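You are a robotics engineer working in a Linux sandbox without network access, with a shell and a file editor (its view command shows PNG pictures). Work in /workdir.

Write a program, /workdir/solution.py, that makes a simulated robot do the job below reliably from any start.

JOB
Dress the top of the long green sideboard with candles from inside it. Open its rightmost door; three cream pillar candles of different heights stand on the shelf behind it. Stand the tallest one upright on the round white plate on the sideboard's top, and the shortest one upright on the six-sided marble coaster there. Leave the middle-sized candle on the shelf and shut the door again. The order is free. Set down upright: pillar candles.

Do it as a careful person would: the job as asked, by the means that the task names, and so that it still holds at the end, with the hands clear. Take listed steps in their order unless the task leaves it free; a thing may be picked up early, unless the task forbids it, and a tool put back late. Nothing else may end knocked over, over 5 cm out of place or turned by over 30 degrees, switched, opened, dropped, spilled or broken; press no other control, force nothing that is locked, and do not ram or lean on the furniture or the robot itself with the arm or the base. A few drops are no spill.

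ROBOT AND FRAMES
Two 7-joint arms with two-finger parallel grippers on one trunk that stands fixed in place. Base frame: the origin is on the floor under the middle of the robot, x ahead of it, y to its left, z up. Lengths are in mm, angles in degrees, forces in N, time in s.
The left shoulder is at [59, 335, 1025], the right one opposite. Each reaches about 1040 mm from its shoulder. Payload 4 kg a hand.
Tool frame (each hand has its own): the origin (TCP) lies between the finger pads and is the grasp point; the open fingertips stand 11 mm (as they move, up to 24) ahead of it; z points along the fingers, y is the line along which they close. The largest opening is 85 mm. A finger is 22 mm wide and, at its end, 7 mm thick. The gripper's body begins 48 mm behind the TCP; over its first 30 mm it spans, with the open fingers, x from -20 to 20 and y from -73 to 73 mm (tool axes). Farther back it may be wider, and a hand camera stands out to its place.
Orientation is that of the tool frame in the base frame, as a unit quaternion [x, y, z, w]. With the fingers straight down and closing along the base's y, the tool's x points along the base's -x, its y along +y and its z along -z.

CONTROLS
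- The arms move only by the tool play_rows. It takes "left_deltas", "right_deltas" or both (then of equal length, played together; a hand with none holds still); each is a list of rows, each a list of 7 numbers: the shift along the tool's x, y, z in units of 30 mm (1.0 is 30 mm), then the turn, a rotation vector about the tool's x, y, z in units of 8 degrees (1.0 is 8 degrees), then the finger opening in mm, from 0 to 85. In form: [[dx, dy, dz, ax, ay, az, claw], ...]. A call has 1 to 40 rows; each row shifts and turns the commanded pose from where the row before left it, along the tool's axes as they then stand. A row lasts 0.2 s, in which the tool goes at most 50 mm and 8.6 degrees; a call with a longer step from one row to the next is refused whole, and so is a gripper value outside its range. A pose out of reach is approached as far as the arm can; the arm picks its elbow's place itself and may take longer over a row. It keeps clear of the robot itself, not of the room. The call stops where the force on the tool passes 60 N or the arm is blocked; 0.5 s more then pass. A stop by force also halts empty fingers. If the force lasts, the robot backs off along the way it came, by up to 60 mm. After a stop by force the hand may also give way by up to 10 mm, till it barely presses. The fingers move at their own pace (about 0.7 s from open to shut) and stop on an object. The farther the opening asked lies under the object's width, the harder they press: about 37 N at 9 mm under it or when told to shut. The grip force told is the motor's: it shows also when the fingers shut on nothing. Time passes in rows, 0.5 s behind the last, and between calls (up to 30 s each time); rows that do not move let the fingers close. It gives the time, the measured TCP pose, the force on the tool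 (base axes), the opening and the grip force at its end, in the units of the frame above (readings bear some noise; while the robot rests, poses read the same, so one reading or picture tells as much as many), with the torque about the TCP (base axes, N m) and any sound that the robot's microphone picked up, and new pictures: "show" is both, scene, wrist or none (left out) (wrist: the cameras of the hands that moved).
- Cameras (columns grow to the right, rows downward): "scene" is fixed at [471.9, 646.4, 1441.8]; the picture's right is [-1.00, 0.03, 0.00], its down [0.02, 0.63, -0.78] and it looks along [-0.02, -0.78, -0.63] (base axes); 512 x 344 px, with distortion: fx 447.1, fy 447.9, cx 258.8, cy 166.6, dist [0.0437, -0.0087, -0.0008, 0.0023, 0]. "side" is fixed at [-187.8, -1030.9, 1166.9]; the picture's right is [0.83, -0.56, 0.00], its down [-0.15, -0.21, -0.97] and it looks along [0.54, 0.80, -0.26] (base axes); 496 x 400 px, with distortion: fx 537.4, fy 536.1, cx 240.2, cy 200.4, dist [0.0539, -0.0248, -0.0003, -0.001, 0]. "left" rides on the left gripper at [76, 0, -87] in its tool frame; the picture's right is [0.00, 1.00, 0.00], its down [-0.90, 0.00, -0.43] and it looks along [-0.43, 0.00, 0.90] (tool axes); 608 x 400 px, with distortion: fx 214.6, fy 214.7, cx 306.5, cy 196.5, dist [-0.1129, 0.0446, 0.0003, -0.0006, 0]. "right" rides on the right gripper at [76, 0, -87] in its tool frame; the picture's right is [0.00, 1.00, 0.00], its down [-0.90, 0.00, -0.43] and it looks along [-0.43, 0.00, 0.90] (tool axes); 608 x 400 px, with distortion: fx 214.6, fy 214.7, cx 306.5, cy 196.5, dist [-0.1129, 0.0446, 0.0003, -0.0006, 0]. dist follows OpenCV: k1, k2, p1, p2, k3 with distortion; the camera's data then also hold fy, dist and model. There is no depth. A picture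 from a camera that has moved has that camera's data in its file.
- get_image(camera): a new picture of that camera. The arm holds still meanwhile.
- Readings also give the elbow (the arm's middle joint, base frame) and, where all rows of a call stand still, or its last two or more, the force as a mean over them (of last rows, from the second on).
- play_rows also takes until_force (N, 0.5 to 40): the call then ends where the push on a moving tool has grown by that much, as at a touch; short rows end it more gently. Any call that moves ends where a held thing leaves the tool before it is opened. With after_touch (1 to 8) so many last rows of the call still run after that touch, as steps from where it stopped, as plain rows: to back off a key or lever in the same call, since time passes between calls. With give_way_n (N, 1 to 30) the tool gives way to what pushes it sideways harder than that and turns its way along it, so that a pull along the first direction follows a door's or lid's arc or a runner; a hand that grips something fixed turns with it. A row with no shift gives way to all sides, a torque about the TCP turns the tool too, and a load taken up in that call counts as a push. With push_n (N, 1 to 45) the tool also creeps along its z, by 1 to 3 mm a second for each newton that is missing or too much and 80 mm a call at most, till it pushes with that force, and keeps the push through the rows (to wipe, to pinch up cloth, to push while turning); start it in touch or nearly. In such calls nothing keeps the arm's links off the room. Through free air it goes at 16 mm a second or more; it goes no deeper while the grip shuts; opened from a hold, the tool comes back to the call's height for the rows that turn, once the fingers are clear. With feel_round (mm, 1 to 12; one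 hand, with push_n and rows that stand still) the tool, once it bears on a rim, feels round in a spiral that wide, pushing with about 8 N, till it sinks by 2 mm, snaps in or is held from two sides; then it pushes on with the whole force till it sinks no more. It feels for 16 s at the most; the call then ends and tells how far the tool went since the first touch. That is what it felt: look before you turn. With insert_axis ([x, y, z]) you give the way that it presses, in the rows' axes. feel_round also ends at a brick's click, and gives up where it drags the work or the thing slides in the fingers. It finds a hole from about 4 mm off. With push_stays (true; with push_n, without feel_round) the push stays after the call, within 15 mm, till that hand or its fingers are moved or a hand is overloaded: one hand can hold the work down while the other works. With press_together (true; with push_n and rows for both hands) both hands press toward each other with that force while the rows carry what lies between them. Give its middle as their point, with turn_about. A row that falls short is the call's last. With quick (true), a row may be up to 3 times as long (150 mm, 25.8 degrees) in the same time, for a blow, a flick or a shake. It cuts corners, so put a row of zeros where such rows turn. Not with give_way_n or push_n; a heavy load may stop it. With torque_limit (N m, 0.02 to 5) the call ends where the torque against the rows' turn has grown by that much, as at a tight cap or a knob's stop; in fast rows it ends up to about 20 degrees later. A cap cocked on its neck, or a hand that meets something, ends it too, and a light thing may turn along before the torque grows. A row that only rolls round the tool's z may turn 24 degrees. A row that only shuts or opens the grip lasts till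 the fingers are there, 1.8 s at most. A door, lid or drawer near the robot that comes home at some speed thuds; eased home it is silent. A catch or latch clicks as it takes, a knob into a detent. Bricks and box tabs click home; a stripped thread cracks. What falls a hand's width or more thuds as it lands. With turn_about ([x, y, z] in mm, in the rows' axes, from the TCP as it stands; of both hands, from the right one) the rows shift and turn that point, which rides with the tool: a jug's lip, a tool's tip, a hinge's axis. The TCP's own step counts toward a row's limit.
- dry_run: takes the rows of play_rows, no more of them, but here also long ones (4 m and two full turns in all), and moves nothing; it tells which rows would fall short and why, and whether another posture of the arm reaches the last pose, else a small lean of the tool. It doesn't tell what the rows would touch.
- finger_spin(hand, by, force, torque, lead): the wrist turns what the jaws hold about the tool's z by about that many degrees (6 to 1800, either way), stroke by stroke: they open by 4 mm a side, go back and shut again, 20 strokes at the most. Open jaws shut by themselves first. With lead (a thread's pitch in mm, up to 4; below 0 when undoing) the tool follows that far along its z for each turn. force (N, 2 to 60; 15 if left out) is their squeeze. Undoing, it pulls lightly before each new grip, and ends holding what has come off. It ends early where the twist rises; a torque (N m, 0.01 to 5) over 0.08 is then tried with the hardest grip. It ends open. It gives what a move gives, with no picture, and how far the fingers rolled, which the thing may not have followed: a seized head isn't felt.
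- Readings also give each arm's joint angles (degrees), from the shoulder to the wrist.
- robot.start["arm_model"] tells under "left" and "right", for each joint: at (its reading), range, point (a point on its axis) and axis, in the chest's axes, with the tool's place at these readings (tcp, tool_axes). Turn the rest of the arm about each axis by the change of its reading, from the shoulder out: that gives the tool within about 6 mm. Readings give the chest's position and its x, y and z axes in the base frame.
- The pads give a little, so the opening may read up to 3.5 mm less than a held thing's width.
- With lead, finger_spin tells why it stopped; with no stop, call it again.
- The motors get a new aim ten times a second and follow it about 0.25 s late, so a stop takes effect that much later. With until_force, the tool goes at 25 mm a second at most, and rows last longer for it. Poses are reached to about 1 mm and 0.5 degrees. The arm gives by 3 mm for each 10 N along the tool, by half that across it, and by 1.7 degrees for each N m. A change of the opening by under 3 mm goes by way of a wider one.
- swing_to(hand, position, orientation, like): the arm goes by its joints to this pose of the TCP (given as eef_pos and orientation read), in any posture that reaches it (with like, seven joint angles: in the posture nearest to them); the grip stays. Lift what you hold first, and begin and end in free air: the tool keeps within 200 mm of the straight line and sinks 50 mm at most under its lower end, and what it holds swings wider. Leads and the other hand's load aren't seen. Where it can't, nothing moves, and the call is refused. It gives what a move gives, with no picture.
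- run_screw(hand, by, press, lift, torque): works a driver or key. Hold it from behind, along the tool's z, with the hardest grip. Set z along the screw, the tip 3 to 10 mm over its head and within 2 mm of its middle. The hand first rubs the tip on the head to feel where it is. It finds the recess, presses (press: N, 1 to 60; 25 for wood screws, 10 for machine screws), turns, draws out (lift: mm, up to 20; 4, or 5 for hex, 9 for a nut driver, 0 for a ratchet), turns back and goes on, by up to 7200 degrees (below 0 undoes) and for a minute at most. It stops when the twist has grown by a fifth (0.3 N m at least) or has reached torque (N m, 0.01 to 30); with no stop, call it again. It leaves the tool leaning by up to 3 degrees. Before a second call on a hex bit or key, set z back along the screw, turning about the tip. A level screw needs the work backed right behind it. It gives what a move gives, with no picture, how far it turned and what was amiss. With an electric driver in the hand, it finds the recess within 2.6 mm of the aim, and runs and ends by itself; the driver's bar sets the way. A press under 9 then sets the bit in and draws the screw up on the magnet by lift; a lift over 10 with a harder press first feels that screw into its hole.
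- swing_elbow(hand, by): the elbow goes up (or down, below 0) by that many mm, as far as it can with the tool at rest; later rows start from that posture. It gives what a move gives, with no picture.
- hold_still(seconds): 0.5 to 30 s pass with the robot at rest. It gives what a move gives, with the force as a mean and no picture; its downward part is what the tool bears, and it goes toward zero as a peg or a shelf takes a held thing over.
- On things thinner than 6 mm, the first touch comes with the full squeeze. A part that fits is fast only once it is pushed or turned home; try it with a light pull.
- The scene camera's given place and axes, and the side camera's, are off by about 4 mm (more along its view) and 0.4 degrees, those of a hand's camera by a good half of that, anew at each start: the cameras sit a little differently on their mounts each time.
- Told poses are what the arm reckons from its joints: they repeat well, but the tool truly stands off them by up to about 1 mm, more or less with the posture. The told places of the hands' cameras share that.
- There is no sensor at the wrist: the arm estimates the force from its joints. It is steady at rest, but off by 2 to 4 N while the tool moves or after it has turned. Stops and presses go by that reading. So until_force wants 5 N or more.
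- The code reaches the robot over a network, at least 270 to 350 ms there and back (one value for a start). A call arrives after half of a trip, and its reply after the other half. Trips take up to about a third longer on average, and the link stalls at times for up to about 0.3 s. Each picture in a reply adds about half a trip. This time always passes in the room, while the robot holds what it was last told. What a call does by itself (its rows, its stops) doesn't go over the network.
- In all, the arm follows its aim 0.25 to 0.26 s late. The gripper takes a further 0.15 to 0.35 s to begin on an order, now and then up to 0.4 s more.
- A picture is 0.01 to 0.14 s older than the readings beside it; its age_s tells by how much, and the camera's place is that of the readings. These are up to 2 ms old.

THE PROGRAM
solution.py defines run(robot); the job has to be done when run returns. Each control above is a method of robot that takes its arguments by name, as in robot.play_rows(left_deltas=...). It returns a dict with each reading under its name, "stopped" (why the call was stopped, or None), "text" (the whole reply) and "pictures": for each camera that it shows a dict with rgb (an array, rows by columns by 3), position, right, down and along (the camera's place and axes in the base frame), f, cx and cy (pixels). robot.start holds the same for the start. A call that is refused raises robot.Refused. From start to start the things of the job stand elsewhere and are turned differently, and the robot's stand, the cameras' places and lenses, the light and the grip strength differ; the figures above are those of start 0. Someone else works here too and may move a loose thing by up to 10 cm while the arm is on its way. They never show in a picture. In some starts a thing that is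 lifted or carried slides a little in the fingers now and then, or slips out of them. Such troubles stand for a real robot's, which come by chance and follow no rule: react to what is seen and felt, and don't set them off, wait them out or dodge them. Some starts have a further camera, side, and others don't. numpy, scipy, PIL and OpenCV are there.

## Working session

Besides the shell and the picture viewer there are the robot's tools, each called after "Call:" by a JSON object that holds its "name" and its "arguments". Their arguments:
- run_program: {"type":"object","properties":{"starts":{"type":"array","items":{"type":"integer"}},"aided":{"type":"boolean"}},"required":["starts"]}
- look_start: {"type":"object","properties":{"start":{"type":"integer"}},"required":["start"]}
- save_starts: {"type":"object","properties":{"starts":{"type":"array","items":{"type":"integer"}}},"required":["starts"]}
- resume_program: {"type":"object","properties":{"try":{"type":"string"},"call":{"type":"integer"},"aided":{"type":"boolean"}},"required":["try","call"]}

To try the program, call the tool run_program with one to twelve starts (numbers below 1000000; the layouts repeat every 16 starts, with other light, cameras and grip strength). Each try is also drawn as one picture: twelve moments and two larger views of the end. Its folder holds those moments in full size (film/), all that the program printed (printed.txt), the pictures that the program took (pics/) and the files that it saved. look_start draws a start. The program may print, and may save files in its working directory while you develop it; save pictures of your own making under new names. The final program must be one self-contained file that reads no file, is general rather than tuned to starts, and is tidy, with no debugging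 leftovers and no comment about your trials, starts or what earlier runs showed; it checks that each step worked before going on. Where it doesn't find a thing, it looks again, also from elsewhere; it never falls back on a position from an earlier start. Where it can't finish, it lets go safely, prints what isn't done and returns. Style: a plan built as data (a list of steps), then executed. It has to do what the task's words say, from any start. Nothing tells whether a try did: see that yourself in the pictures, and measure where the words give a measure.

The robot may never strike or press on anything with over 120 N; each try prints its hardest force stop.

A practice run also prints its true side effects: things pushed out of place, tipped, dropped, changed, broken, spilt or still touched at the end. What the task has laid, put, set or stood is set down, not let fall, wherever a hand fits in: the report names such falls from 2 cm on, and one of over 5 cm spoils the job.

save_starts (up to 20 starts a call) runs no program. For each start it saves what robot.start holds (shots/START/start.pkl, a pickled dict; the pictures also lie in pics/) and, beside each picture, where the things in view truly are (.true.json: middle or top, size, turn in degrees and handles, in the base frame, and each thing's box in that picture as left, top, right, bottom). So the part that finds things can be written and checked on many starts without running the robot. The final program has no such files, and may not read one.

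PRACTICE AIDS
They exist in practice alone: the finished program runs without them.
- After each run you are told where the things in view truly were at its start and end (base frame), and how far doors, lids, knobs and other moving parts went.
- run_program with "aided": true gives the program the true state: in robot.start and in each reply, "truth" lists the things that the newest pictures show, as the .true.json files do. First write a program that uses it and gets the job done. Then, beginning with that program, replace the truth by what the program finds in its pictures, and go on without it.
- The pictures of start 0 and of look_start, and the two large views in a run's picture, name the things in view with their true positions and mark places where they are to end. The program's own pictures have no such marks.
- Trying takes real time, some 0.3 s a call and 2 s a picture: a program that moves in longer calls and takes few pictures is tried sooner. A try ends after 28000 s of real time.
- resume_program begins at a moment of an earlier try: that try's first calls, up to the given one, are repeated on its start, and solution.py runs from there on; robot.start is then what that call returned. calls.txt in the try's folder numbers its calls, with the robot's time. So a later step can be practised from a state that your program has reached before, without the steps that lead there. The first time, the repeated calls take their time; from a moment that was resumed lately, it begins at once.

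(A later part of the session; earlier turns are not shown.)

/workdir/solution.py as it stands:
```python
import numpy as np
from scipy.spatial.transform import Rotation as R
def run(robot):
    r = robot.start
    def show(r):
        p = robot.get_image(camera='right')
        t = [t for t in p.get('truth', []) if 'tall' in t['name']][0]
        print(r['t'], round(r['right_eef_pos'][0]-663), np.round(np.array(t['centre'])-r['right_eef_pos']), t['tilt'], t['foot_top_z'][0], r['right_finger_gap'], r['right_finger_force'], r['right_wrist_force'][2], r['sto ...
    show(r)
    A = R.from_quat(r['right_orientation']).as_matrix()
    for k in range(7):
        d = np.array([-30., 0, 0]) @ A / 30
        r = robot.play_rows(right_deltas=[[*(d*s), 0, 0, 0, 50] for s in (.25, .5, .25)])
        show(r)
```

```bash
cd /workdir/dev; ls -la; cat build.sh; wc -l p*.py d_*.py; cat p1_geo.py
```

```text
total 240
drwxr-xr-x 2 agent agent  4096 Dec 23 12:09 .
drwxr-xr-x 7 agent agent  4096 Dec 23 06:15 ..
-rw-r--r-- 1 agent agent  2591 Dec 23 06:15 base.py
-rwxr-xr-x 1 agent agent   320 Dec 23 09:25 build.sh
-rw-r--r-- 1 agent agent  1876 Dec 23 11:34 d_force.py
-rw-r--r-- 1 agent agent  4326 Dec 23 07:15 d_log.py
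-rw-r--r-- 1 agent agent  1268 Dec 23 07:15 d_truth.py
-rw-r--r-- 1 agent agent  1469 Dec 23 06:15 e1.py
-rw-r--r-- 1 agent agent  1647 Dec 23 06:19 e2.py
-rw-r--r-- 1 agent agent  1732 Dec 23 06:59 e3.py
-rw-r--r-- 1 agent agent  1425 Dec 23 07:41 ev.py
-rw-r--r-- 1 agent agent  1869 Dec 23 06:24 kin0.py
-rw-r--r-- 1 agent agent   728 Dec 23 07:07 layouts.py
-rw-r--r-- 1 agent agent   872 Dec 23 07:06 lk.py
-rw-r--r-- 1 agent agent  3387 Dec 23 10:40 mcA.txt
-rw-r--r-- 1 agent agent  2758 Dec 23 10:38 mcB.txt
-rw-r--r-- 1 agent agent   406 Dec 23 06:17 mont.py
-rw-r--r-- 1 agent agent 16850 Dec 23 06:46 old_p4_job.py
-rw-r--r-- 1 agent agent 14306 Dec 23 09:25 p1_geo.py
-rw-r--r-- 1 agent agent 20622 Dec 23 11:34 p2_plan.py
-rw-r--r-- 1 agent agent 11979 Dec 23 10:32 p3_vision.py
-rw-r--r-- 1 agent agent  5245 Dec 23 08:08 p4_drive.py
-rw-r--r-- 1 agent agent 26329 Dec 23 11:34 p5_job.py
-rw-r--r-- 1 agent agent   599 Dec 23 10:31 t1.py
-rw-r--r-- 1 agent agent   498 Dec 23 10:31 t2.py
-rw-r--r-- 1 agent agent  1025 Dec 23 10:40 t3.py
-rw-r--r-- 1 agent agent   945 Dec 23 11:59 t4.py
-rw-r--r-- 1 agent agent  1780 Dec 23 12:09 t5.py
-rw-r--r-- 1 agent agent   997 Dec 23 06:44 t9.py
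-rw-r--r-- 1 agent agent  1022 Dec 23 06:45 t9b.py
-rw-r--r-- 1 agent agent  1700 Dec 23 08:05 t_mc.py
-rw-r--r-- 1 agent agent  2482 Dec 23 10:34 t_mc2.py
-rw-r--r-- 1 agent agent  1311 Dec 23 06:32 t_plan.py
-rw-r--r-- 1 agent agent   588 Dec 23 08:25 t_site.py
-rw-r--r-- 1 agent agent  5413 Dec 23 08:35 t_vis.py
-rw-r--r-- 1 agent agent  1833 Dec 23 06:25 viz.py
-rw-r--r-- 1 agent agent  1291 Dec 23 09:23 vt.py
#!/bin/bash
cd /workdir/dev
python3 - "$@" <<'PY'
import sys
parts=[open(f).read().strip('\n') for f in ['p1_geo.py','p2_plan.py','p3_vision.py','p4_drive.py','p5_job.py']+sys.argv[1:]]
open('../solution.py','w').write('\n\n\n'.join(parts)+'\n')
compile(open('../solution.py').read(),'s','exec')
PY
wc -l ../solution.py
  314 p1_geo.py
  406 p2_plan.py
  219 p3_vision.py
  118 p4_drive.py
  541 p5_job.py
   42 d_force.py
   66 d_log.py
   18 d_truth.py
 1724 total
"""Dress the green sideboard with two of the pillar candles that stand inside it.

Lengths are in mm and angles in degrees. All planning is done in the sideboard's own frame, which
is found from pictures: its origin lies on the floor under the hinge of the rightmost door, u points
into the sideboard, v to the left along its front and z up.
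"""
from dataclasses import dataclass, replace

import cv2
import numpy as np
from scipy import ndimage
from scipy.spatial.transform import Rotation

HANDS = ("left", "right")
UP = np.array([0.0, 0.0, 1.0])

# The furniture's measures.
TOP_Z, TOP_FRONT, TOP_BACK = 760.0, 11.0, 460.0
SHELF_Z, SHELF_FRONT = 475.0, 85.0
DOOR_FACE, DOOR_WIDTH, DOOR_FOOT_Z, DOOR_TOP_Z = -5.0, 495.0, 232.0, 738.0
TAB_V, TAB_WIDTH, TAB_SPACING, TAB_LIP, TAB_LIP_Z = 467.0, 36.0, 77.0, -25.0, 729.0
CANDLE_RADIUS, CANDLE_MASS = 35.0, 0.0035   # the mass in kg for each mm of height
OPEN_GAP, TAB_GAP, CANDLE_SQUEEZE = 85.0, 62.0, 50.0

# Room kept free, as boxes (low corner, high corner) and upright cylinders (u, v, radius, foot, top).
CARCASS = [
    ((TOP_FRONT, -5, 717), (TOP_BACK, 2100, TOP_Z)),                    # top
    ((12, -5, 0), (TOP_BACK, 9, TOP_Z)),                                # right wall
    ((0, 0, 622), (90, 36, 678)),                                       # upper hinge
    ((SHELF_FRONT, 0, 0), (TOP_BACK, 2100, SHELF_Z)),                   # shelf
    ((DOOR_FACE, 503, 0), (16, 2100, DOOR_TOP_Z)),                      # other doors
    ((TAB_LIP, 526, 726), (TOP_FRONT, 562, 742)),                       # next door's tab
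    ((TOP_BACK - 15, -100, 0), (900, 2100, 2400)),                      # back and wall
    ((-320, -1600, 0), (700, -340, 1120)),                              # side table and its load
]
ORNAMENTS = [
    ((208, 216, TOP_Z), (336, 342, 1270)),                              # lamp
    ((190, 535, TOP_Z), (265, 600, 975)),                               # bowl's end with its tag
    ((110, 575, TOP_Z), (370, 700, 975)),
    ((50, 660, TOP_Z), (TOP_BACK, 1150, 975)),                          # bowl
    ((50, 1100, TOP_Z), (TOP_BACK, 2100, 1600)),                        # what stands beyond it
]
LAMPSHADE = (272, 279, 215, 1255, 1560)
DOOR = [((DOOR_FACE, 0, DOOR_FOOT_Z), (15, DOOR_WIDTH, DOOR_TOP_Z)),
        ((TAB_LIP, 449, 726), (10, 485, 742))]

# The robot's own trunk, in the base frame.
TRUNK_BOXES = [((-92, -465, 695), (172, 465, 740)), ((-110, -110, 1520), (110, 110, 1800))]
TRUNK_POSTS = [(0, 0, 80, 0, 700), (-39, 0, 35, 740, 1800),
               (60, 330, 52, 740, 1040), (60, -330, 52, 740, 1040)]

# The hand as balls in the tool frame: x, y, z, radius, and how much of a jaw's travel each shares.
FINGER_BALLS = np.array([(x, side * y, z, r, side * share) for side in (-1, 1) for x in (-8, 8)
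                         for y, z, r, share in ((46.5, 9, 4, 1), (46.5, -6, 4, 1), (52, -24, 7, 1),
                                                (67, -40, 8, 0.9))])
HAND_BALLS = np.array([(0, 56, -63, 17, 0.4), (0, -56, -63, 17, -0.4), (0, 54, -88, 17, 0),
                       (0, -54, -88, 17, 0), (0, 22, -68, 22, 0), (0, -22, -68, 22, 0),
                       (83, 10, -98, 22, 0), (83, -10, -98, 22, 0), (-40, 0, -102, 26, 0),
                       (60, 28, -153, 25, 0), (60, -28, -153, 25, 0), (60, 0, -153, 25, 0),
                       (0, 0, -112, 41, 0), (0, 0, -148, 41, 0), (0, 0, -184, 40, 0),
                       (0, 0, -220, 41, 0), (0, 0, -262, 48, 0), (0, 0, -309, 60, 0)])
UPPER_ARM = [(0.4, 56), (0.55, 56), (0.7, 56), (0.85, 62), (1.0, 72)]   # share of the link, radius
FOREARM = [(0.2, 60), (0.4, 52), (0.6, 50), (0.8, 54)]
CAMERA_AT = np.array([76.0, 0.0, -87.0])
LINK_LOADS = np.array([5.05, 3.09, 1.13])   # kg that act at the ends of upper arm, forearm and hand
SHOULDER_TORQUE = 34.2                      # N m; with more than this to bear, the shoulder cannot lift


class Failure(Exception):
    """A step could not be done."""


# ---------------------------------------------------------------- geometry

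def vectors(*parts):
    """Stack numbers or arrays, broadcast against each other, along a new last axis."""
    return np.stack(np.broadcast_arrays(*parts), -1).astype(float)


def grid(*spans):
    return np.stack(np.meshgrid(*spans, indexing="ij"), -1).reshape(-1, len(spans)).astype(float)


def span(middle, reach, step):
    return middle + step * np.arange(-round(reach / step), round(reach / step) + 1)


def length(v):
    return np.sqrt(np.einsum("...i,...i->...", v, v))


def direction(heading, pitch=0.0):
    """The unit vector with this heading, pitched down by this much."""
    h, p = np.radians(heading), np.radians(pitch)
    return vectors(np.cos(h) * np.cos(p), np.sin(h) * np.cos(p), -np.sin(p))


def about_z(angle):
    return np.stack([direction(angle), direction(angle + 90.0), direction(angle, -90.0)], -1)


def tool_axes(heading, pitch, roll=0.0):
    """Tool axes whose fingers point that way; with no roll the camera rides on top."""
    heading, pitch, roll = np.broadcast_arrays(heading, pitch, roll)
    level = np.stack([direction(heading, pitch - 90.0), direction(heading - 90.0),
                      direction(heading, pitch)], -1)
    return level @ about_z(roll)


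def turned(axes, v):
    return (axes @ np.asarray(v, float)[..., None])[..., 0]


def turn_between(a, b):
    """The rotation vector (radians, outer frame) that takes axes a to axes b."""
    return Rotation.from_matrix(b @ np.swapaxes(a, -1, -2)).as_rotvec()


@dataclass(frozen=True)
class Site:
    """Where the sideboard stands in the base frame."""
    x: float = 0.0
    y: float = 0.0
    yaw: float = 0.0

    @property
    def axes(self):
        return about_z(self.yaw)

    def to_base(self, points):
        return points @ self.axes.T + (self.x, self.y, 0.0)

    def from_base(self, points):
        return (np.asarray(points, float) - (self.x, self.y, 0.0)) @ self.axes


@dataclass(frozen=True)
class Candle:
    """An upright candle: the middle of its foot, and its height."""
    u: float
    v: float
    z: float
    height: float

    @property
    def foot(self):
        return np.array([self.u, self.v, self.z])

    @property
    def inside(self):
        return self.z < DOOR_TOP_Z

    def post(self, slack=0.0):
        return self.u, self.v, CANDLE_RADIUS - slack, self.z, self.z + self.height


@dataclass(frozen=True)
class Stand:
    """A flat thing to stand a candle on, and how far from its middle a candle may end."""
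    radius: float
    corners: int
    rim_z: float
    thickness: float
    bed_z: float
    leeway: float


STANDS = {"plate": Stand(radius=100.0, corners=0, rim_z=TOP_Z + 21, thickness=3.0, bed_z=TOP_Z + 6, leeway=28.0),
          "coaster": Stand(radius=50.0, corners=6, rim_z=TOP_Z + 8, thickness=4.0, bed_z=TOP_Z + 8, leeway=16.0)}


def box_distance(points, boxes):
    """Distance from each point to the nearest box; below 0 inside one."""
    parts, nearest = np.moveaxis(points, -1, 0).astype(np.float32), np.float32(1e4)
    for low, high in boxes:
        out = [np.maximum(a - part, part - b) for part, a, b in zip(parts, low, high)]
        outside = np.sqrt(sum(np.maximum(o, 0) ** 2 for o in out))
        nearest = np.minimum(nearest, outside + np.minimum(np.maximum.reduce(out), 0))
    return nearest


def post_distance(points, posts):
    """Distance from each point to the nearest upright cylinder; below 0 inside one."""
    (x, y, z), nearest = np.moveaxis(points, -1, 0), np.full(points.shape[:-1], 1e4)
    for u, v, radius, foot, top in posts:
        side, end = np.sqrt((x - u) ** 2 + (y - v) ** 2) - radius, np.maximum(foot - z, z - top)
        outside = np.sqrt(np.maximum(side, 0) ** 2 + np.maximum(end, 0) ** 2)
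        nearest = np.minimum(nearest, outside + np.minimum(np.maximum(side, end), 0))
    return nearest


def ball_distance(points, balls):
    """Distance from each point to the nearest ball (rows of x, y, z, radius)."""
    flat, balls = points.reshape(-1, 3).astype(np.float32), balls.astype(np.float32)
    nearest = []
    for part in np.array_split(flat, len(flat) * len(balls) // 200_000 + 1):
        squares = (part ** 2).sum(1)[:, None] - 2 * part @ balls[:, :3].T + (balls[:, :3] ** 2).sum(1)
        nearest.append((np.sqrt(np.maximum(squares, 0)) - balls[:, 3]).min(1))
    return np.concatenate(nearest).reshape(points.shape[:-1])


@dataclass(frozen=True)
class Room:
    """All that an arm has to keep clear of. A door angle of None leaves the door out."""
    site: Site
    door: object = 0.0
    posts: tuple = ()
    balls: object = None

    def trunk_distance(self, points):
        points = self.site.to_base(points)
        return np.minimum(box_distance(points, TRUNK_BOXES), post_distance(points, TRUNK_POSTS))

    def distance(self, points):
        nearest = np.minimum(box_distance(points, CARCASS + ORNAMENTS), self.trunk_distance(points))
        nearest = np.minimum(nearest, post_distance(points, (LAMPSHADE, *self.posts)))
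        if self.door is not None:
            nearest = np.minimum(nearest, box_distance(points @ about_z(self.door), DOOR))
        if self.balls is not None:
            nearest = np.minimum(nearest, ball_distance(points, self.balls))
        return nearest


class Arm:
    """One arm's kinematics in the sideboard's frame, for many postures at once."""

    def __init__(self, start, hand, site):
        model = start["arm_model"][hand]
        axes = site.axes.T @ np.array(start["chest axes"]).T
        chest = site.from_base(start["chest position"])
        self.hand = hand
        self.home = np.array(model["at"], float)
        self.low, self.high = np.array(model["range"], float).T
        self.points = np.array(model["point"]) @ axes.T + chest
        spins = np.array(model["axis"]) @ axes.T
        self.spins = spins / length(spins)[:, None]
        self.skews = np.cross(np.eye(3), self.spins[:, None])
        self.tcp = axes @ model["tcp"] + chest
        self.tool = Rotation.from_matrix(axes @ np.array(model["tool_axes"]).T).as_matrix()
        self.shoulder = self.points[1]
        self.wrist_back = length(self.tcp - self.points[5])
        self.span = length(self.points[3] - self.shoulder) + length(self.points[5] - self.points[3])

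    def pose(self, q):
        """TCP, tool axes, joint places and Jacobian (metres, radians) of each posture."""
        angles = np.radians(q - self.home)[..., None, None]
        own = np.eye(3) + np.sin(angles) * self.skews + (1 - np.cos(angles)) * (self.skews @ self.skews)
        axes, places, spins = np.eye(3), [np.broadcast_to(self.points[0], (len(q), 3))], []
        for i, link in enumerate(np.diff(np.vstack([self.points, self.tcp]), axis=0)):
            axes = axes @ own[:, i]
            spins.append(axes @ self.spins[i])
            places.append(places[-1] + axes @ link)
        tcp, joints, spins = places[-1], np.stack(places[:-1], 1), np.stack(spins, 1)
        jacobian = np.concatenate([np.cross(spins, tcp[:, None] - joints) / 1000, spins], 2)
        return tcp, axes @ self.tool, joints, jacobian.transpose(0, 2, 1)

    def approach(self, q, tcp, axes, rounds, damping=1e-5):
        """Move each posture to its pose by the least joint travel, as the arm itself does."""
        for _ in range(rounds):
            at, now, _, jacobian = self.pose(q)
            miss = np.hstack([(tcp - at) / 1000, turn_between(now, axes)])[..., None]
            back = jacobian.transpose(0, 2, 1)
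            step = np.degrees(back @ np.linalg.solve(jacobian @ back + damping * np.eye(6), miss))[..., 0]
            q = q + step * np.minimum(1, 45 / (np.abs(step).max(1, keepdims=True) + 1e-9))
        return q

    def may_reach(self, tcp, axes):
        return length(tcp - self.wrist_back * axes[..., 2] - self.shoulder) < self.span

    def balls(self, pose, gap):
        """Middles (posture, ball, 3) and radii of the balls that cover fingers, hand and arm."""
        tcp, axes, joints, _ = pose
        local, radii = hand_balls(gap)
        links = [(joints[:, a] + share * (joints[:, b] - joints[:, a]), radius)
                 for a, b, parts in ((1, 3, UPPER_ARM), (3, 5, FOREARM)) for share, radius in parts]
        middles = np.concatenate([tcp[:, None] + local @ axes.transpose(0, 2, 1),
                                  np.stack([middle for middle, _ in links], 1)], 1)
        return middles, np.r_[radii, [radius for _, radius in links]]

    def volume(self, postures, gap=OPEN_GAP, grow=0.0):
        """The room that these postures take up, as rows of x, y, z, radius."""
        middles, radii = self.balls(self.pose(np.atleast_2d(postures)), gap)
        radii = np.broadcast_to(radii + grow, middles.shape[:2])
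        balls = np.concatenate([middles, radii[..., None]], 2).reshape(-1, 4)
        return balls[np.unique(np.round(balls / 25), axis=0, return_index=True)[1]]

    def strain(self, pose, mass):
        """The torque (N m) with which the shoulder bears the arm and a mass (kg) in its hand."""
        tcp, _, joints, jacobian = pose
        links = np.diff(np.concatenate([joints[:, 1::2], tcp[:, None]], 1), axis=1) / 1000
        lever = ((LINK_LOADS + np.reshape(mass, (-1, 1)))[..., None] * links).sum(1)
        return 9.81 * np.abs((np.cross(lever, UP) * jacobian[:, 3:, 1]).sum(1))

    def margin(self, q, room, gap=OPEN_GAP, pose=None, mass=0.0):
        """How safe each posture is, in mm or their like: the least of its clearances and reserves."""
        pose = pose or self.pose(q)
        middles, radii = self.balls(pose, gap)
        clear = least_clearance(room.distance(middles) - radii)
        inside = np.minimum(q - self.low, self.high - q).min(1)
        return np.minimum.reduce([clear, 2.0 * (inside - 2.0), 15 * (SHOULDER_TORQUE - self.strain(pose, mass))])


def least_clearance(gaps):
    """The least gap of each row of balls; the fingers' place is known best, so theirs count more."""
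    count = len(FINGER_BALLS)
    return np.minimum(2.5 * gaps[:, :count].min(1), gaps[:, count:].min(1))


def hand_balls(gap):
    balls = np.vstack([FINGER_BALLS, HAND_BALLS])
    local = balls[:, :3].copy()
    local[:, 1] -= balls[:, 4] * (OPEN_GAP - gap) / 2
    local[:, 2] += np.abs(balls[:, 4]) * (OPEN_GAP - gap) * 0.18
    return local, balls[:, 3]
```

```bash
cd /workdir/dev; cat p2_plan.py
```

```text
# ---------------------------------------------------------------- planning

AMPLE = 22.0    # a margin beyond this makes a route no better
LEAST = 1.5     # a route with less margin is given up


class Routes:
    """A batch of candidate tool paths for one arm, each with the postures it leads through.

    Every entry of `data` has one row per route. Routes branch over options, grow by straight legs
    and are dropped as soon as they come too near to anything.
    """

    def __init__(self, arm, **data):
        self.arm = arm
        self.data = {"margin": np.array([AMPLE]), "cost": np.zeros(1), "mass": np.zeros(1),
                     **{name: np.asarray(value, float)[None] for name, value in data.items()}}

    def __len__(self):
        return len(self.data["margin"])

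    def __getitem__(self, name):
        return self.data[name]

    def __setitem__(self, name, value):
        self.data[name] = value

    def keep(self, which):
        self.data = {name: value[which] for name, value in self.data.items()}
        return self

    def branch(self, **options):
        for name, values in options.items():
            count = len(self)
            self.keep(np.repeat(np.arange(count), len(values)))
            self[name] = np.tile(np.asarray(values, float), count)
        return self

    def worth(self):
        return self["margin"] - self["cost"]

    def prune(self, count, *kinds):
        """Keep the best routes, taking in turn from each kind so that all kinds stay alive."""
        self.keep(np.argsort(-self.worth(), kind="stable"))
        if kinds and len(self):
            kind = np.unique(np.column_stack([self[name] for name in kinds]), axis=0, return_inverse=True)[1]
            seen, rank = {}, []
            for k in kind.ravel():
                seen[k] = seen.get(k, -1) + 1
                rank.append(seen[k])
            self.keep(np.argsort(rank, kind="stable"))
        return self.keep(slice(count))

    def limit(self, margin):
        self["margin"] = np.minimum(self["margin"], margin)
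        return self.keep(self["margin"] >= LEAST)

    def begin(self, tcp, axes, room, gap, seeds, rng):
        """Find postures for each route's first pose, from random seeds."""
        self["tcp"], self["axes"] = tcp, axes
        self.keep(self.arm.may_reach(tcp, axes))
        local, radii = hand_balls(gap)
        middles = self["tcp"][:, None] + local @ self["axes"].transpose(0, 2, 1)
        self.limit(least_clearance(room.distance(middles) - radii))
        if len(self):
            self.branch(seed=np.arange(seeds))
            q = rng.uniform((-90, 15, -100, 40, -170, -90, -170), (90, 90, 100, 120, 170, 90, 170), (len(self), 7))
            q = self.arm.approach(q, self["tcp"], self["axes"], 12, 2e-3)
            q = self.arm.approach(q, self["tcp"], self["axes"], 4)
            self["q"] = (q + 180) % 360 - 180
            self.judge(room, gap)
        return self

    def judge(self, room, gap):
        """Weigh the present postures: clearance, joint limits, singularity and the held candle."""
        pose = self.arm.pose(self["q"])
        tcp, axes, _, jacobian = pose
        agility = np.sqrt(np.abs(np.linalg.eigvalsh(jacobian @ jacobian.transpose(0, 2, 1))[:, 0]))
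        margin = np.minimum(self.arm.margin(self["q"], room, gap, pose, self["mass"]), 600 * (agility - 0.012))
        if "load" in self.data:
            held = tcp[:, None] + self["load"] @ axes.transpose(0, 2, 1)
            margin = np.minimum(margin, room.distance(held).min(1) - CANDLE_RADIUS)
        missed = (length(tcp - self["tcp"]) > 2) | (length(turn_between(axes, self["axes"])) > 0.02)
        return self.limit(np.where(missed, -1, margin))

    def go(self, tcp, axes, room, gap):
        """Add a straight leg to these poses."""
        if not len(self):
            return self
        self["goal"], self["goal axes"] = tcp, axes
        steps = max(length(tcp - self["tcp"]).max() / 25, length(turn_between(self["axes"], axes)).max() / 0.1)
        for left in range(int(steps) + 1, 0, -1):
            turn = turn_between(self["axes"], self["goal axes"]) / left
            self["tcp"] = self["tcp"] + (self["goal"] - self["tcp"]) / left
            self["axes"] = Rotation.from_rotvec(turn).as_matrix() @ self["axes"]
            self["q"] = self.arm.approach(self["q"], self["tcp"], self["axes"], 2)
            self[f"posture {len(self.data)}"] = self["q"]
            if not len(self.judge(room, gap)):
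                break
        return self

    def ranked(self):
        """The routes one by one as plain dicts, best first."""
        for i in np.argsort(-self.worth()):
            route = {name: value[i] for name, value in self.data.items()}
            postures = [value for name, value in route.items() if name.startswith("posture")]
            yield {**route, "hand": self.arm.hand, "worth": route["margin"] - route["cost"],
                   "postures": np.array(postures + [route["q"]])}


def best_first(batches):
    return sorted((route for routes in batches for route in routes.ranked()), key=lambda r: -r["worth"])


def joint_travel(a, b):
    """A measure of the work of swinging between postures; the big joints count most."""
    return np.abs(a - b) @ (1.0, 1.0, 0.8, 0.8, 0.4, 0.5, 0.25)


def swing_margin(arm, a, b, room):
    """How much more margin than they need the straight joint paths from postures a to postures b have.

    A path may be as tight as its ends are, but has to gain room with the distance from them.
    """
    a, b = np.broadcast_arrays(np.atleast_2d(a), np.atleast_2d(b))
    steps = int(np.clip(joint_travel(a, b).max() / 4, 4, 70))
    shares = np.linspace(0, 1, steps + 1)
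    least, alive = np.full(len(a), np.inf), np.arange(len(a))
    ends = [arm.margin(end, room)[:, None] for end in (a, b)]
    travel = joint_travel(a, b)[:, None]
    for offset in (2, 0, 1, 3):
        part = shares[offset::4]
        q = a[alive, None] + part[:, None] * (b - a)[alive, None]
        margin = arm.margin(q.reshape(-1, 7), room).reshape(len(alive), len(part))
        wanted = np.minimum(np.minimum(ends[0][alive] - 2 + part * travel[alive] * 0.7,
                                       ends[1][alive] - 2 + (1 - part) * travel[alive] * 0.7), AMPLE)
        least[alive] = np.minimum(least[alive], (margin - wanted).min(1))
        alive = alive[least[alive] >= 0]
        if not len(alive):
            break
    return least


def find_swing(arm, start, goal, room, rng, direct=True):
    """Postures that lead an empty hand clear of everything from start to goal, or None."""
    if direct and swing_margin(arm, start, goal, room)[0] >= 0:
        return [goal]
    paths = [[[start]], [[goal]]]
    for spread in (15, 25, 40, 40, 60):
        vias = start + rng.uniform(-0.1, 1.1, (240, 1)) * (goal - start) + rng.normal(0, spread, (240, 7))
        vias = vias[arm.margin(vias, room) > AMPLE][:90]
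        if not len(vias):
            continue
        reached = []
        for tree in paths:
            costs = np.array([joint_travel(path[-1], vias) + 0.3 * path_travel(path) for path in tree])
            nearest = [tree[i] for i in costs.argmin(0)]
            clear = swing_margin(arm, np.array([path[-1] for path in nearest]), vias, room) >= 0
            reached.append({i: nearest[i] + [vias[i]] for i in np.flatnonzero(clear)})
            tree.extend(reached[-1].values())
        joined = [reached[0][i] + reached[1][i][-2::-1] for i in reached[0] if i in reached[1]]
        if joined:
            return min(joined, key=path_travel)[1:]
    return None


def path_travel(path):
    return sum(joint_travel(a, b) for a, b in zip(path, path[1:]))


def split_swing(arm, a, b):
    """Cut a swing into hops in which the tool keeps near its straight line, as swing_to demands."""
    shares = np.linspace(0, 1, 13)[:, None]
    tcp = arm.pose(a + shares * (b - a))[0]
    strays = length(tcp - (tcp[0] + shares * (tcp[-1] - tcp[0]))).max()
    if strays < 130 and tcp[:, 2].min() > min(tcp[0, 2], tcp[-1, 2]) - 30 and np.abs(b - a).max() < 150:
        return [b]
    return split_swing(arm, a, (a + b) / 2) + split_swing(arm, (a + b) / 2, b)


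def tab_pose(angle, pitch, roll, back=0.0):
    """The pose that holds the door's tab by its two sides, or stands back from it along the fingers."""
    fingers = direction(0.0, pitch)
    corner = 21 * fingers + 11 * direction(0.0, pitch - 90.0)
    hold = vectors(DOOR_FACE - 5.5 - np.maximum(corner[..., 0], 11), TAB_V, TAB_LIP_Z + 10)
    return turned(about_z(angle), hold - back * fingers), tool_axes(angle, pitch, roll)


def widest_door(room):
    """The widest angle to which the door swings clear of the robot's trunk."""
    edge = vectors(np.array([TAB_LIP, DOOR_FACE, 15, 15]), np.array([485, DOOR_WIDTH, DOOR_WIDTH, DOOR_WIDTH]),
                   np.array([730, 730, 730, 400]))
    angles = np.arange(0.0, 91.0)
    clear = room.trunk_distance(edge @ about_z(angles).transpose(0, 2, 1)).min(1) > 15
    return angles[np.cumprod(clear).sum() - 1]


def door_routes(arm, now, room, first, last, rng):
    """Ways to take the tab at one door angle and lead it to another."""
    routes = Routes(arm, gap=TAB_GAP).branch(pitch=(66, 74, 82, 90, 98, 106), roll=(0, 180))
    routes.begin(*tab_pose(first, routes["pitch"], routes["roll"], 75), replace(room, door=first), TAB_GAP, 40, rng)
    if not len(routes):
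        return routes
    routes["start"] = routes["q"]
    routes["cost"] = joint_travel(routes["q"], now) / 60 + np.abs(routes["pitch"] - 86) / 10
    routes.prune(120, "pitch", "roll")
    free = replace(room, door=None)
    routes.go(*tab_pose(first, routes["pitch"], routes["roll"]), free, TAB_GAP)
    for angle in np.linspace(first, last, int(abs(last - first) / 6) + 2)[1:]:
        routes.go(*tab_pose(angle, routes["pitch"], routes["roll"]), free, TAB_GAP)
    return routes.go(*tab_pose(last, routes["pitch"], routes["roll"], 75), free, TAB_GAP)


LIFT, BLIND_LIFT, CARRY_Z, OUTSIDE_U = 14.0, 26.0, TOP_Z + 65.0, -62.0
HELD_GAP = 2 * CANDLE_RADIUS


def grip_pose(grip, place):
    """The tool pose that holds an upright candle at a place: its foot's u, v, z and the hand's heading.

    A grip has the tool's pitch and roll, the TCP's `rise` over the foot and how far the candle's
    axis stands `ahead` of the TCP.
    """
    rise, ahead, heading = np.asarray(grip["rise"]), np.asarray(grip["ahead"]), place[..., 3]
    return (place[..., :3] + rise[..., None] * UP - ahead[..., None] * direction(heading),
            tool_axes(heading, grip["pitch"], grip["roll"]))


def drawn_back(place, back, rise=0.0, bearing=0.0):
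    """The place that lies this far back from another, against its heading turned by the bearing."""
    way = direction(place[..., 3] + bearing)
    return place + vectors(-back * way[..., 0], -back * way[..., 1], rise, 0.0)


def hand_margin(grip, place, room, gap):
    tcp, axes = grip_pose(grip, place)
    local, radii = hand_balls(gap)
    return least_clearance(room.distance(tcp[:, None] + local @ axes.transpose(0, 2, 1)) - radii)


class CandleRoutes(Routes):
    """Routes that go from place to place with one grip."""

    def lead(self, name, place, room, gap):
        if len(self):
            self[name] = self["place"] = np.broadcast_to(place, (len(self), 4))
            self.go(*grip_pose(self, self["place"]), room, gap)
        return self

    def take_load(self, height):
        """From here on the routes carry the candle, as three balls along its axis."""
        heights = np.linspace(CANDLE_RADIUS + 25, max(height - 22, CANDLE_RADIUS + 25), 3)
        centres = vectors(self["ahead"][:, None], 0.0, heights - self["rise"][:, None])
        self["load"] = centres @ tool_axes(0.0, self["pitch"], self["roll"])
        self["mass"] = np.full(len(self), CANDLE_MASS * height)

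    def choose_grips(self, candle, room, gap, firm):
        """Branch over the side grips of a candle that leave room for the hand.

        A firm grip lies well under the candle's top and in full view of the hand's camera.
        """
        self.branch(heading=np.arange(-75, 76, 5), pitch=np.arange(6, 39, 4), roll=(0,) if firm else (0, 180),
                    under=(30, 42, 60, 75) if firm else (20, 30, 42, 60, 75), ahead=(0, 6))
        pitch, under, ahead = np.radians(self["pitch"]), self["under"], self["ahead"]
        palm_to_rim = 48 - (CANDLE_RADIUS - ahead) * np.cos(pitch) - under * np.sin(pitch)
        palm_to_side = 48 * np.cos(pitch) - 20 * np.sin(pitch) - CANDLE_RADIUS + ahead
        self["rise"] = candle.height - under
        self["lift"] = np.where(self["roll"], BLIND_LIFT, LIFT)
        self["place"] = vectors(*candle.foot, self["heading"])
        self["cost"] = (np.abs(self["pitch"] - 18) / 8 + self["roll"] / 40 + ahead / 2 + np.maximum(42 - under, 0) / 3
                        + np.abs(self["rise"] - 0.55 * candle.height) / 15)
        self.keep((self["rise"] >= 0.4 * candle.height) & (np.maximum(palm_to_rim, palm_to_side) >= 2))
        self.keep(self.arm.may_reach(*grip_pose(self, self["place"])))
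        self.limit(hand_margin(self, self["place"], room, gap))
        self.limit(hand_margin(self, drawn_back(self["place"], 0, self["lift"]), room, HELD_GAP))
        self.limit(hand_margin(self, drawn_back(self["place"], 50), room, gap))
        self["tier"] = self["pitch"] // 14
        return self.prune(170, "heading", "roll", "tier")

    def add_way_in(self, now, room, candle, gap, rng):
        """Find the way from free air to each grip, planned backward from the grip."""
        self.begin(*grip_pose(self, self["place"]), room, gap, 14, rng)
        if not len(self):
            return self
        self["grip"], self["grip q"] = self["place"], self["q"]
        self["cost"] = self["cost"] + joint_travel(self["q"], now) / 100
        self.prune(200, "heading", "roll", "tier").branch(reach=(60, 125))
        self["cost"] = self["cost"] + (125 - self["reach"]) / 30
        self.lead("stand off", drawn_back(self["grip"], self["reach"]), room, gap)
        if candle.inside:
            self.prune(110, "heading", "roll").branch(aside=(-70, 0, 70, 140), veer=(0, 0.5))
            self["cost"] = self["cost"] + np.abs(self["aside"]) / 200 + self["veer"]
            place = self["place"]
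            self.lead("entry", vectors(OUTSIDE_U, place[:, 1] + self["aside"], place[:, 2] + 15,
                                       place[:, 3] * (1 - self["veer"])), room, gap)
        else:
            self.lead("entry", drawn_back(self["place"], 20, 40), room, gap)
        self["start"] = self["q"]
        self.prune(70, "heading", "roll")
        if len(self):
            self["q"], self["place"] = self["grip q"], self["grip"]
            self["tcp"], self["axes"] = grip_pose(self, self["grip"])
        return self

    def add_drawing(self, room):
        """Draw the lifted candle from among its neighbours."""
        self.branch(back=(40, 100), bearing=(-55, 0, 55))
        self["cost"] = self["cost"] + np.abs(self["bearing"]) / 55
        self.lead("drawn", drawn_back(self["place"], self["back"], 0, self["bearing"]), room, HELD_GAP)
        return self.prune(70, "heading", "roll", "bearing")

    def add_way_out(self, room):
        """Take the candle out of the cupboard and raise it over the top's edge."""
        self.branch(shift=(-130, -60, 0, 60, 130), swerve=(-25, 0, 25))
        self["cost"] = self["cost"] + np.abs(self["shift"]) / 150 + np.abs(self["swerve"]) / 50
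        place = self["place"] + vectors(0.0, self["shift"], 0.0, self["swerve"])
        self.lead("outside", vectors(OUTSIDE_U, *place.T[1:]), room, HELD_GAP)
        self["facing"] = self["place"][:, 3] // 10
        place = self.prune(200, "facing", "shift")["place"]
        self.lead("raised", vectors(OUTSIDE_U, place[:, 1], CARRY_Z, place[:, 3]), room, HELD_GAP)
        return self.prune(50, "facing", "tier")

    def add_way_down(self, room, spots):
        """Carry the candle over one of the spots (best first), set it down and draw the open hand back."""
        self.branch(spot=range(len(spots)), last=np.arange(-75, 76, 15), lead_in=(0, 110))
        self["cost"] = (self["cost"] + np.abs(self["last"] - self["place"][:, 3]) / 60 + self["lead_in"] / 200
                        + self["spot"] / 2)
        self["down"] = np.column_stack([spots[self["spot"].astype(int)], self["last"]])
        self.keep(self.arm.may_reach(*grip_pose(self, self["down"])))
        self.limit(hand_margin(self, self["down"], room, OPEN_GAP)).prune(600, "spot", "last", "lead_in")
        self["height"] = CARRY_Z - self["down"][:, 2] if spots[0, 2] > DOOR_TOP_Z else self["lift"]
        self.lead("before", drawn_back(self["down"], self["lead_in"], self["height"]), room, HELD_GAP)
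        self.lead("over", drawn_back(self["down"], 0, self["height"]), room, HELD_GAP)
        self.data.pop("load")
        self.lead("down", self["down"], room, HELD_GAP)
        return self.lead("away", drawn_back(self["down"], 110, LIFT), room, OPEN_GAP)


def fetch_routes(arm, now, room, candle, spots, gap, rng):
    """Ways for one arm to take a candle from the shelf or the top and stand it on one of the spots."""
    to_top = spots[0, 2] > DOOR_TOP_Z
    routes = CandleRoutes(arm, gap=gap).choose_grips(candle, room, gap, firm=to_top)
    if not len(routes) or not len(routes.add_way_in(now, room, candle, gap, rng)):
        return routes
    routes.take_load(candle.height)
    routes.lead("lifted", drawn_back(routes["grip"], 0, routes["lift"]), room, HELD_GAP)
    if not candle.inside:
        routes.lead("raised", drawn_back(routes["grip"], 0, CARRY_Z - candle.z), room, HELD_GAP)
    elif len(routes.add_drawing(room)) and to_top:
        routes.add_way_out(room)
    return routes.add_way_down(room, spots)


def placing_routes(arm, now, room, grip, place, height, spots):
    """Ways to stand a candle on one of the spots from the place where it is now held aloft."""
    tcp, axes = arm.pose(now[None])[:2]
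    routes = CandleRoutes(arm, q=now, tcp=tcp[0], axes=axes[0], place=place, **grip)
    routes.take_load(height)
    return routes.add_way_down(room, spots)


def free_spots(room, shunned):
    """The spots near the shelf's front that have the most room round them, best first."""
    spots = grid((SHELF_FRONT + 52, SHELF_FRONT + 85), np.arange(70, 480, 30), (SHELF_Z,))
    gaps = [post_distance(spots + 4 * UP, room.posts), spots[:, 1], 540 - spots[:, 1]]
    if room.balls is not None:
        gaps += [ball_distance(spots + z * UP, room.balls) for z in (20, 60, 100)]
    roominess = np.minimum.reduce(gaps) * (length(spots - shunned) > 40)
    best = np.argsort(-roominess)[:6]
    return spots[best[roominess[best] > CANDLE_RADIUS + 8]]


@dataclass(frozen=True)
class Outlook:
    """Points that a camera is to see, and the spans of distance, elevation and heading to see them from."""
    sights: np.ndarray
    distances: tuple
    elevations: tuple
    headings: tuple


def view_routes(arm, now, room, outlook, blockers, shunned, rng):
    """Postures from which the hand's camera has all the sights in the open part of its picture."""
    sights, count = outlook.sights, 700
    routes = Routes(arm).branch(distance=rng.uniform(*outlook.distances, count))
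    heading, elevation = rng.uniform(*outlook.headings, count), rng.uniform(*outlook.elevations, count)
    eye = sights.mean(0) - routes["distance"][:, None] * direction(heading, elevation)
    roll = rng.choice([0.0, 180.0], count) + rng.normal(0, 25, count)
    axes = tool_axes(heading, elevation, roll) @ Rotation.from_euler("y", 13, degrees=True).as_matrix()
    routes["eye"], routes["tcp"], routes["axes"] = eye, eye - turned(axes, CAMERA_AT), axes
    seen = (sights - eye[:, None]) @ axes
    tilt = np.degrees(np.arctan2(-seen[..., 0], seen[..., 2]))
    framed = (tilt > -10) & (tilt < 32) & (np.abs(seen[..., 1]) < seen[..., 2])
    lines = eye[:, None, None] + np.linspace(0.05, 0.85, 17)[:, None] * (sights - eye[:, None])[:, :, None]
    hidden = (replace(room, balls=blockers).distance(lines) < 4).any(2)
    routes["cost"] = 12 * (hidden | ~framed).mean(1) * len(sights) ** 0.5 + routes["distance"] / 100
    for place in shunned:
        routes["cost"] = routes["cost"] + np.maximum(160 - length(eye - place), 0) / 10
    routes.keep(arm.may_reach(routes["tcp"], axes)).prune(160)
    routes.begin(routes["tcp"], routes["axes"], room, OPEN_GAP, 5, rng)
    if len(routes):
        routes["start"] = routes["q"]
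        routes["cost"] = routes["cost"] + joint_travel(routes["q"], now) / 80
    return routes.prune(25)
```

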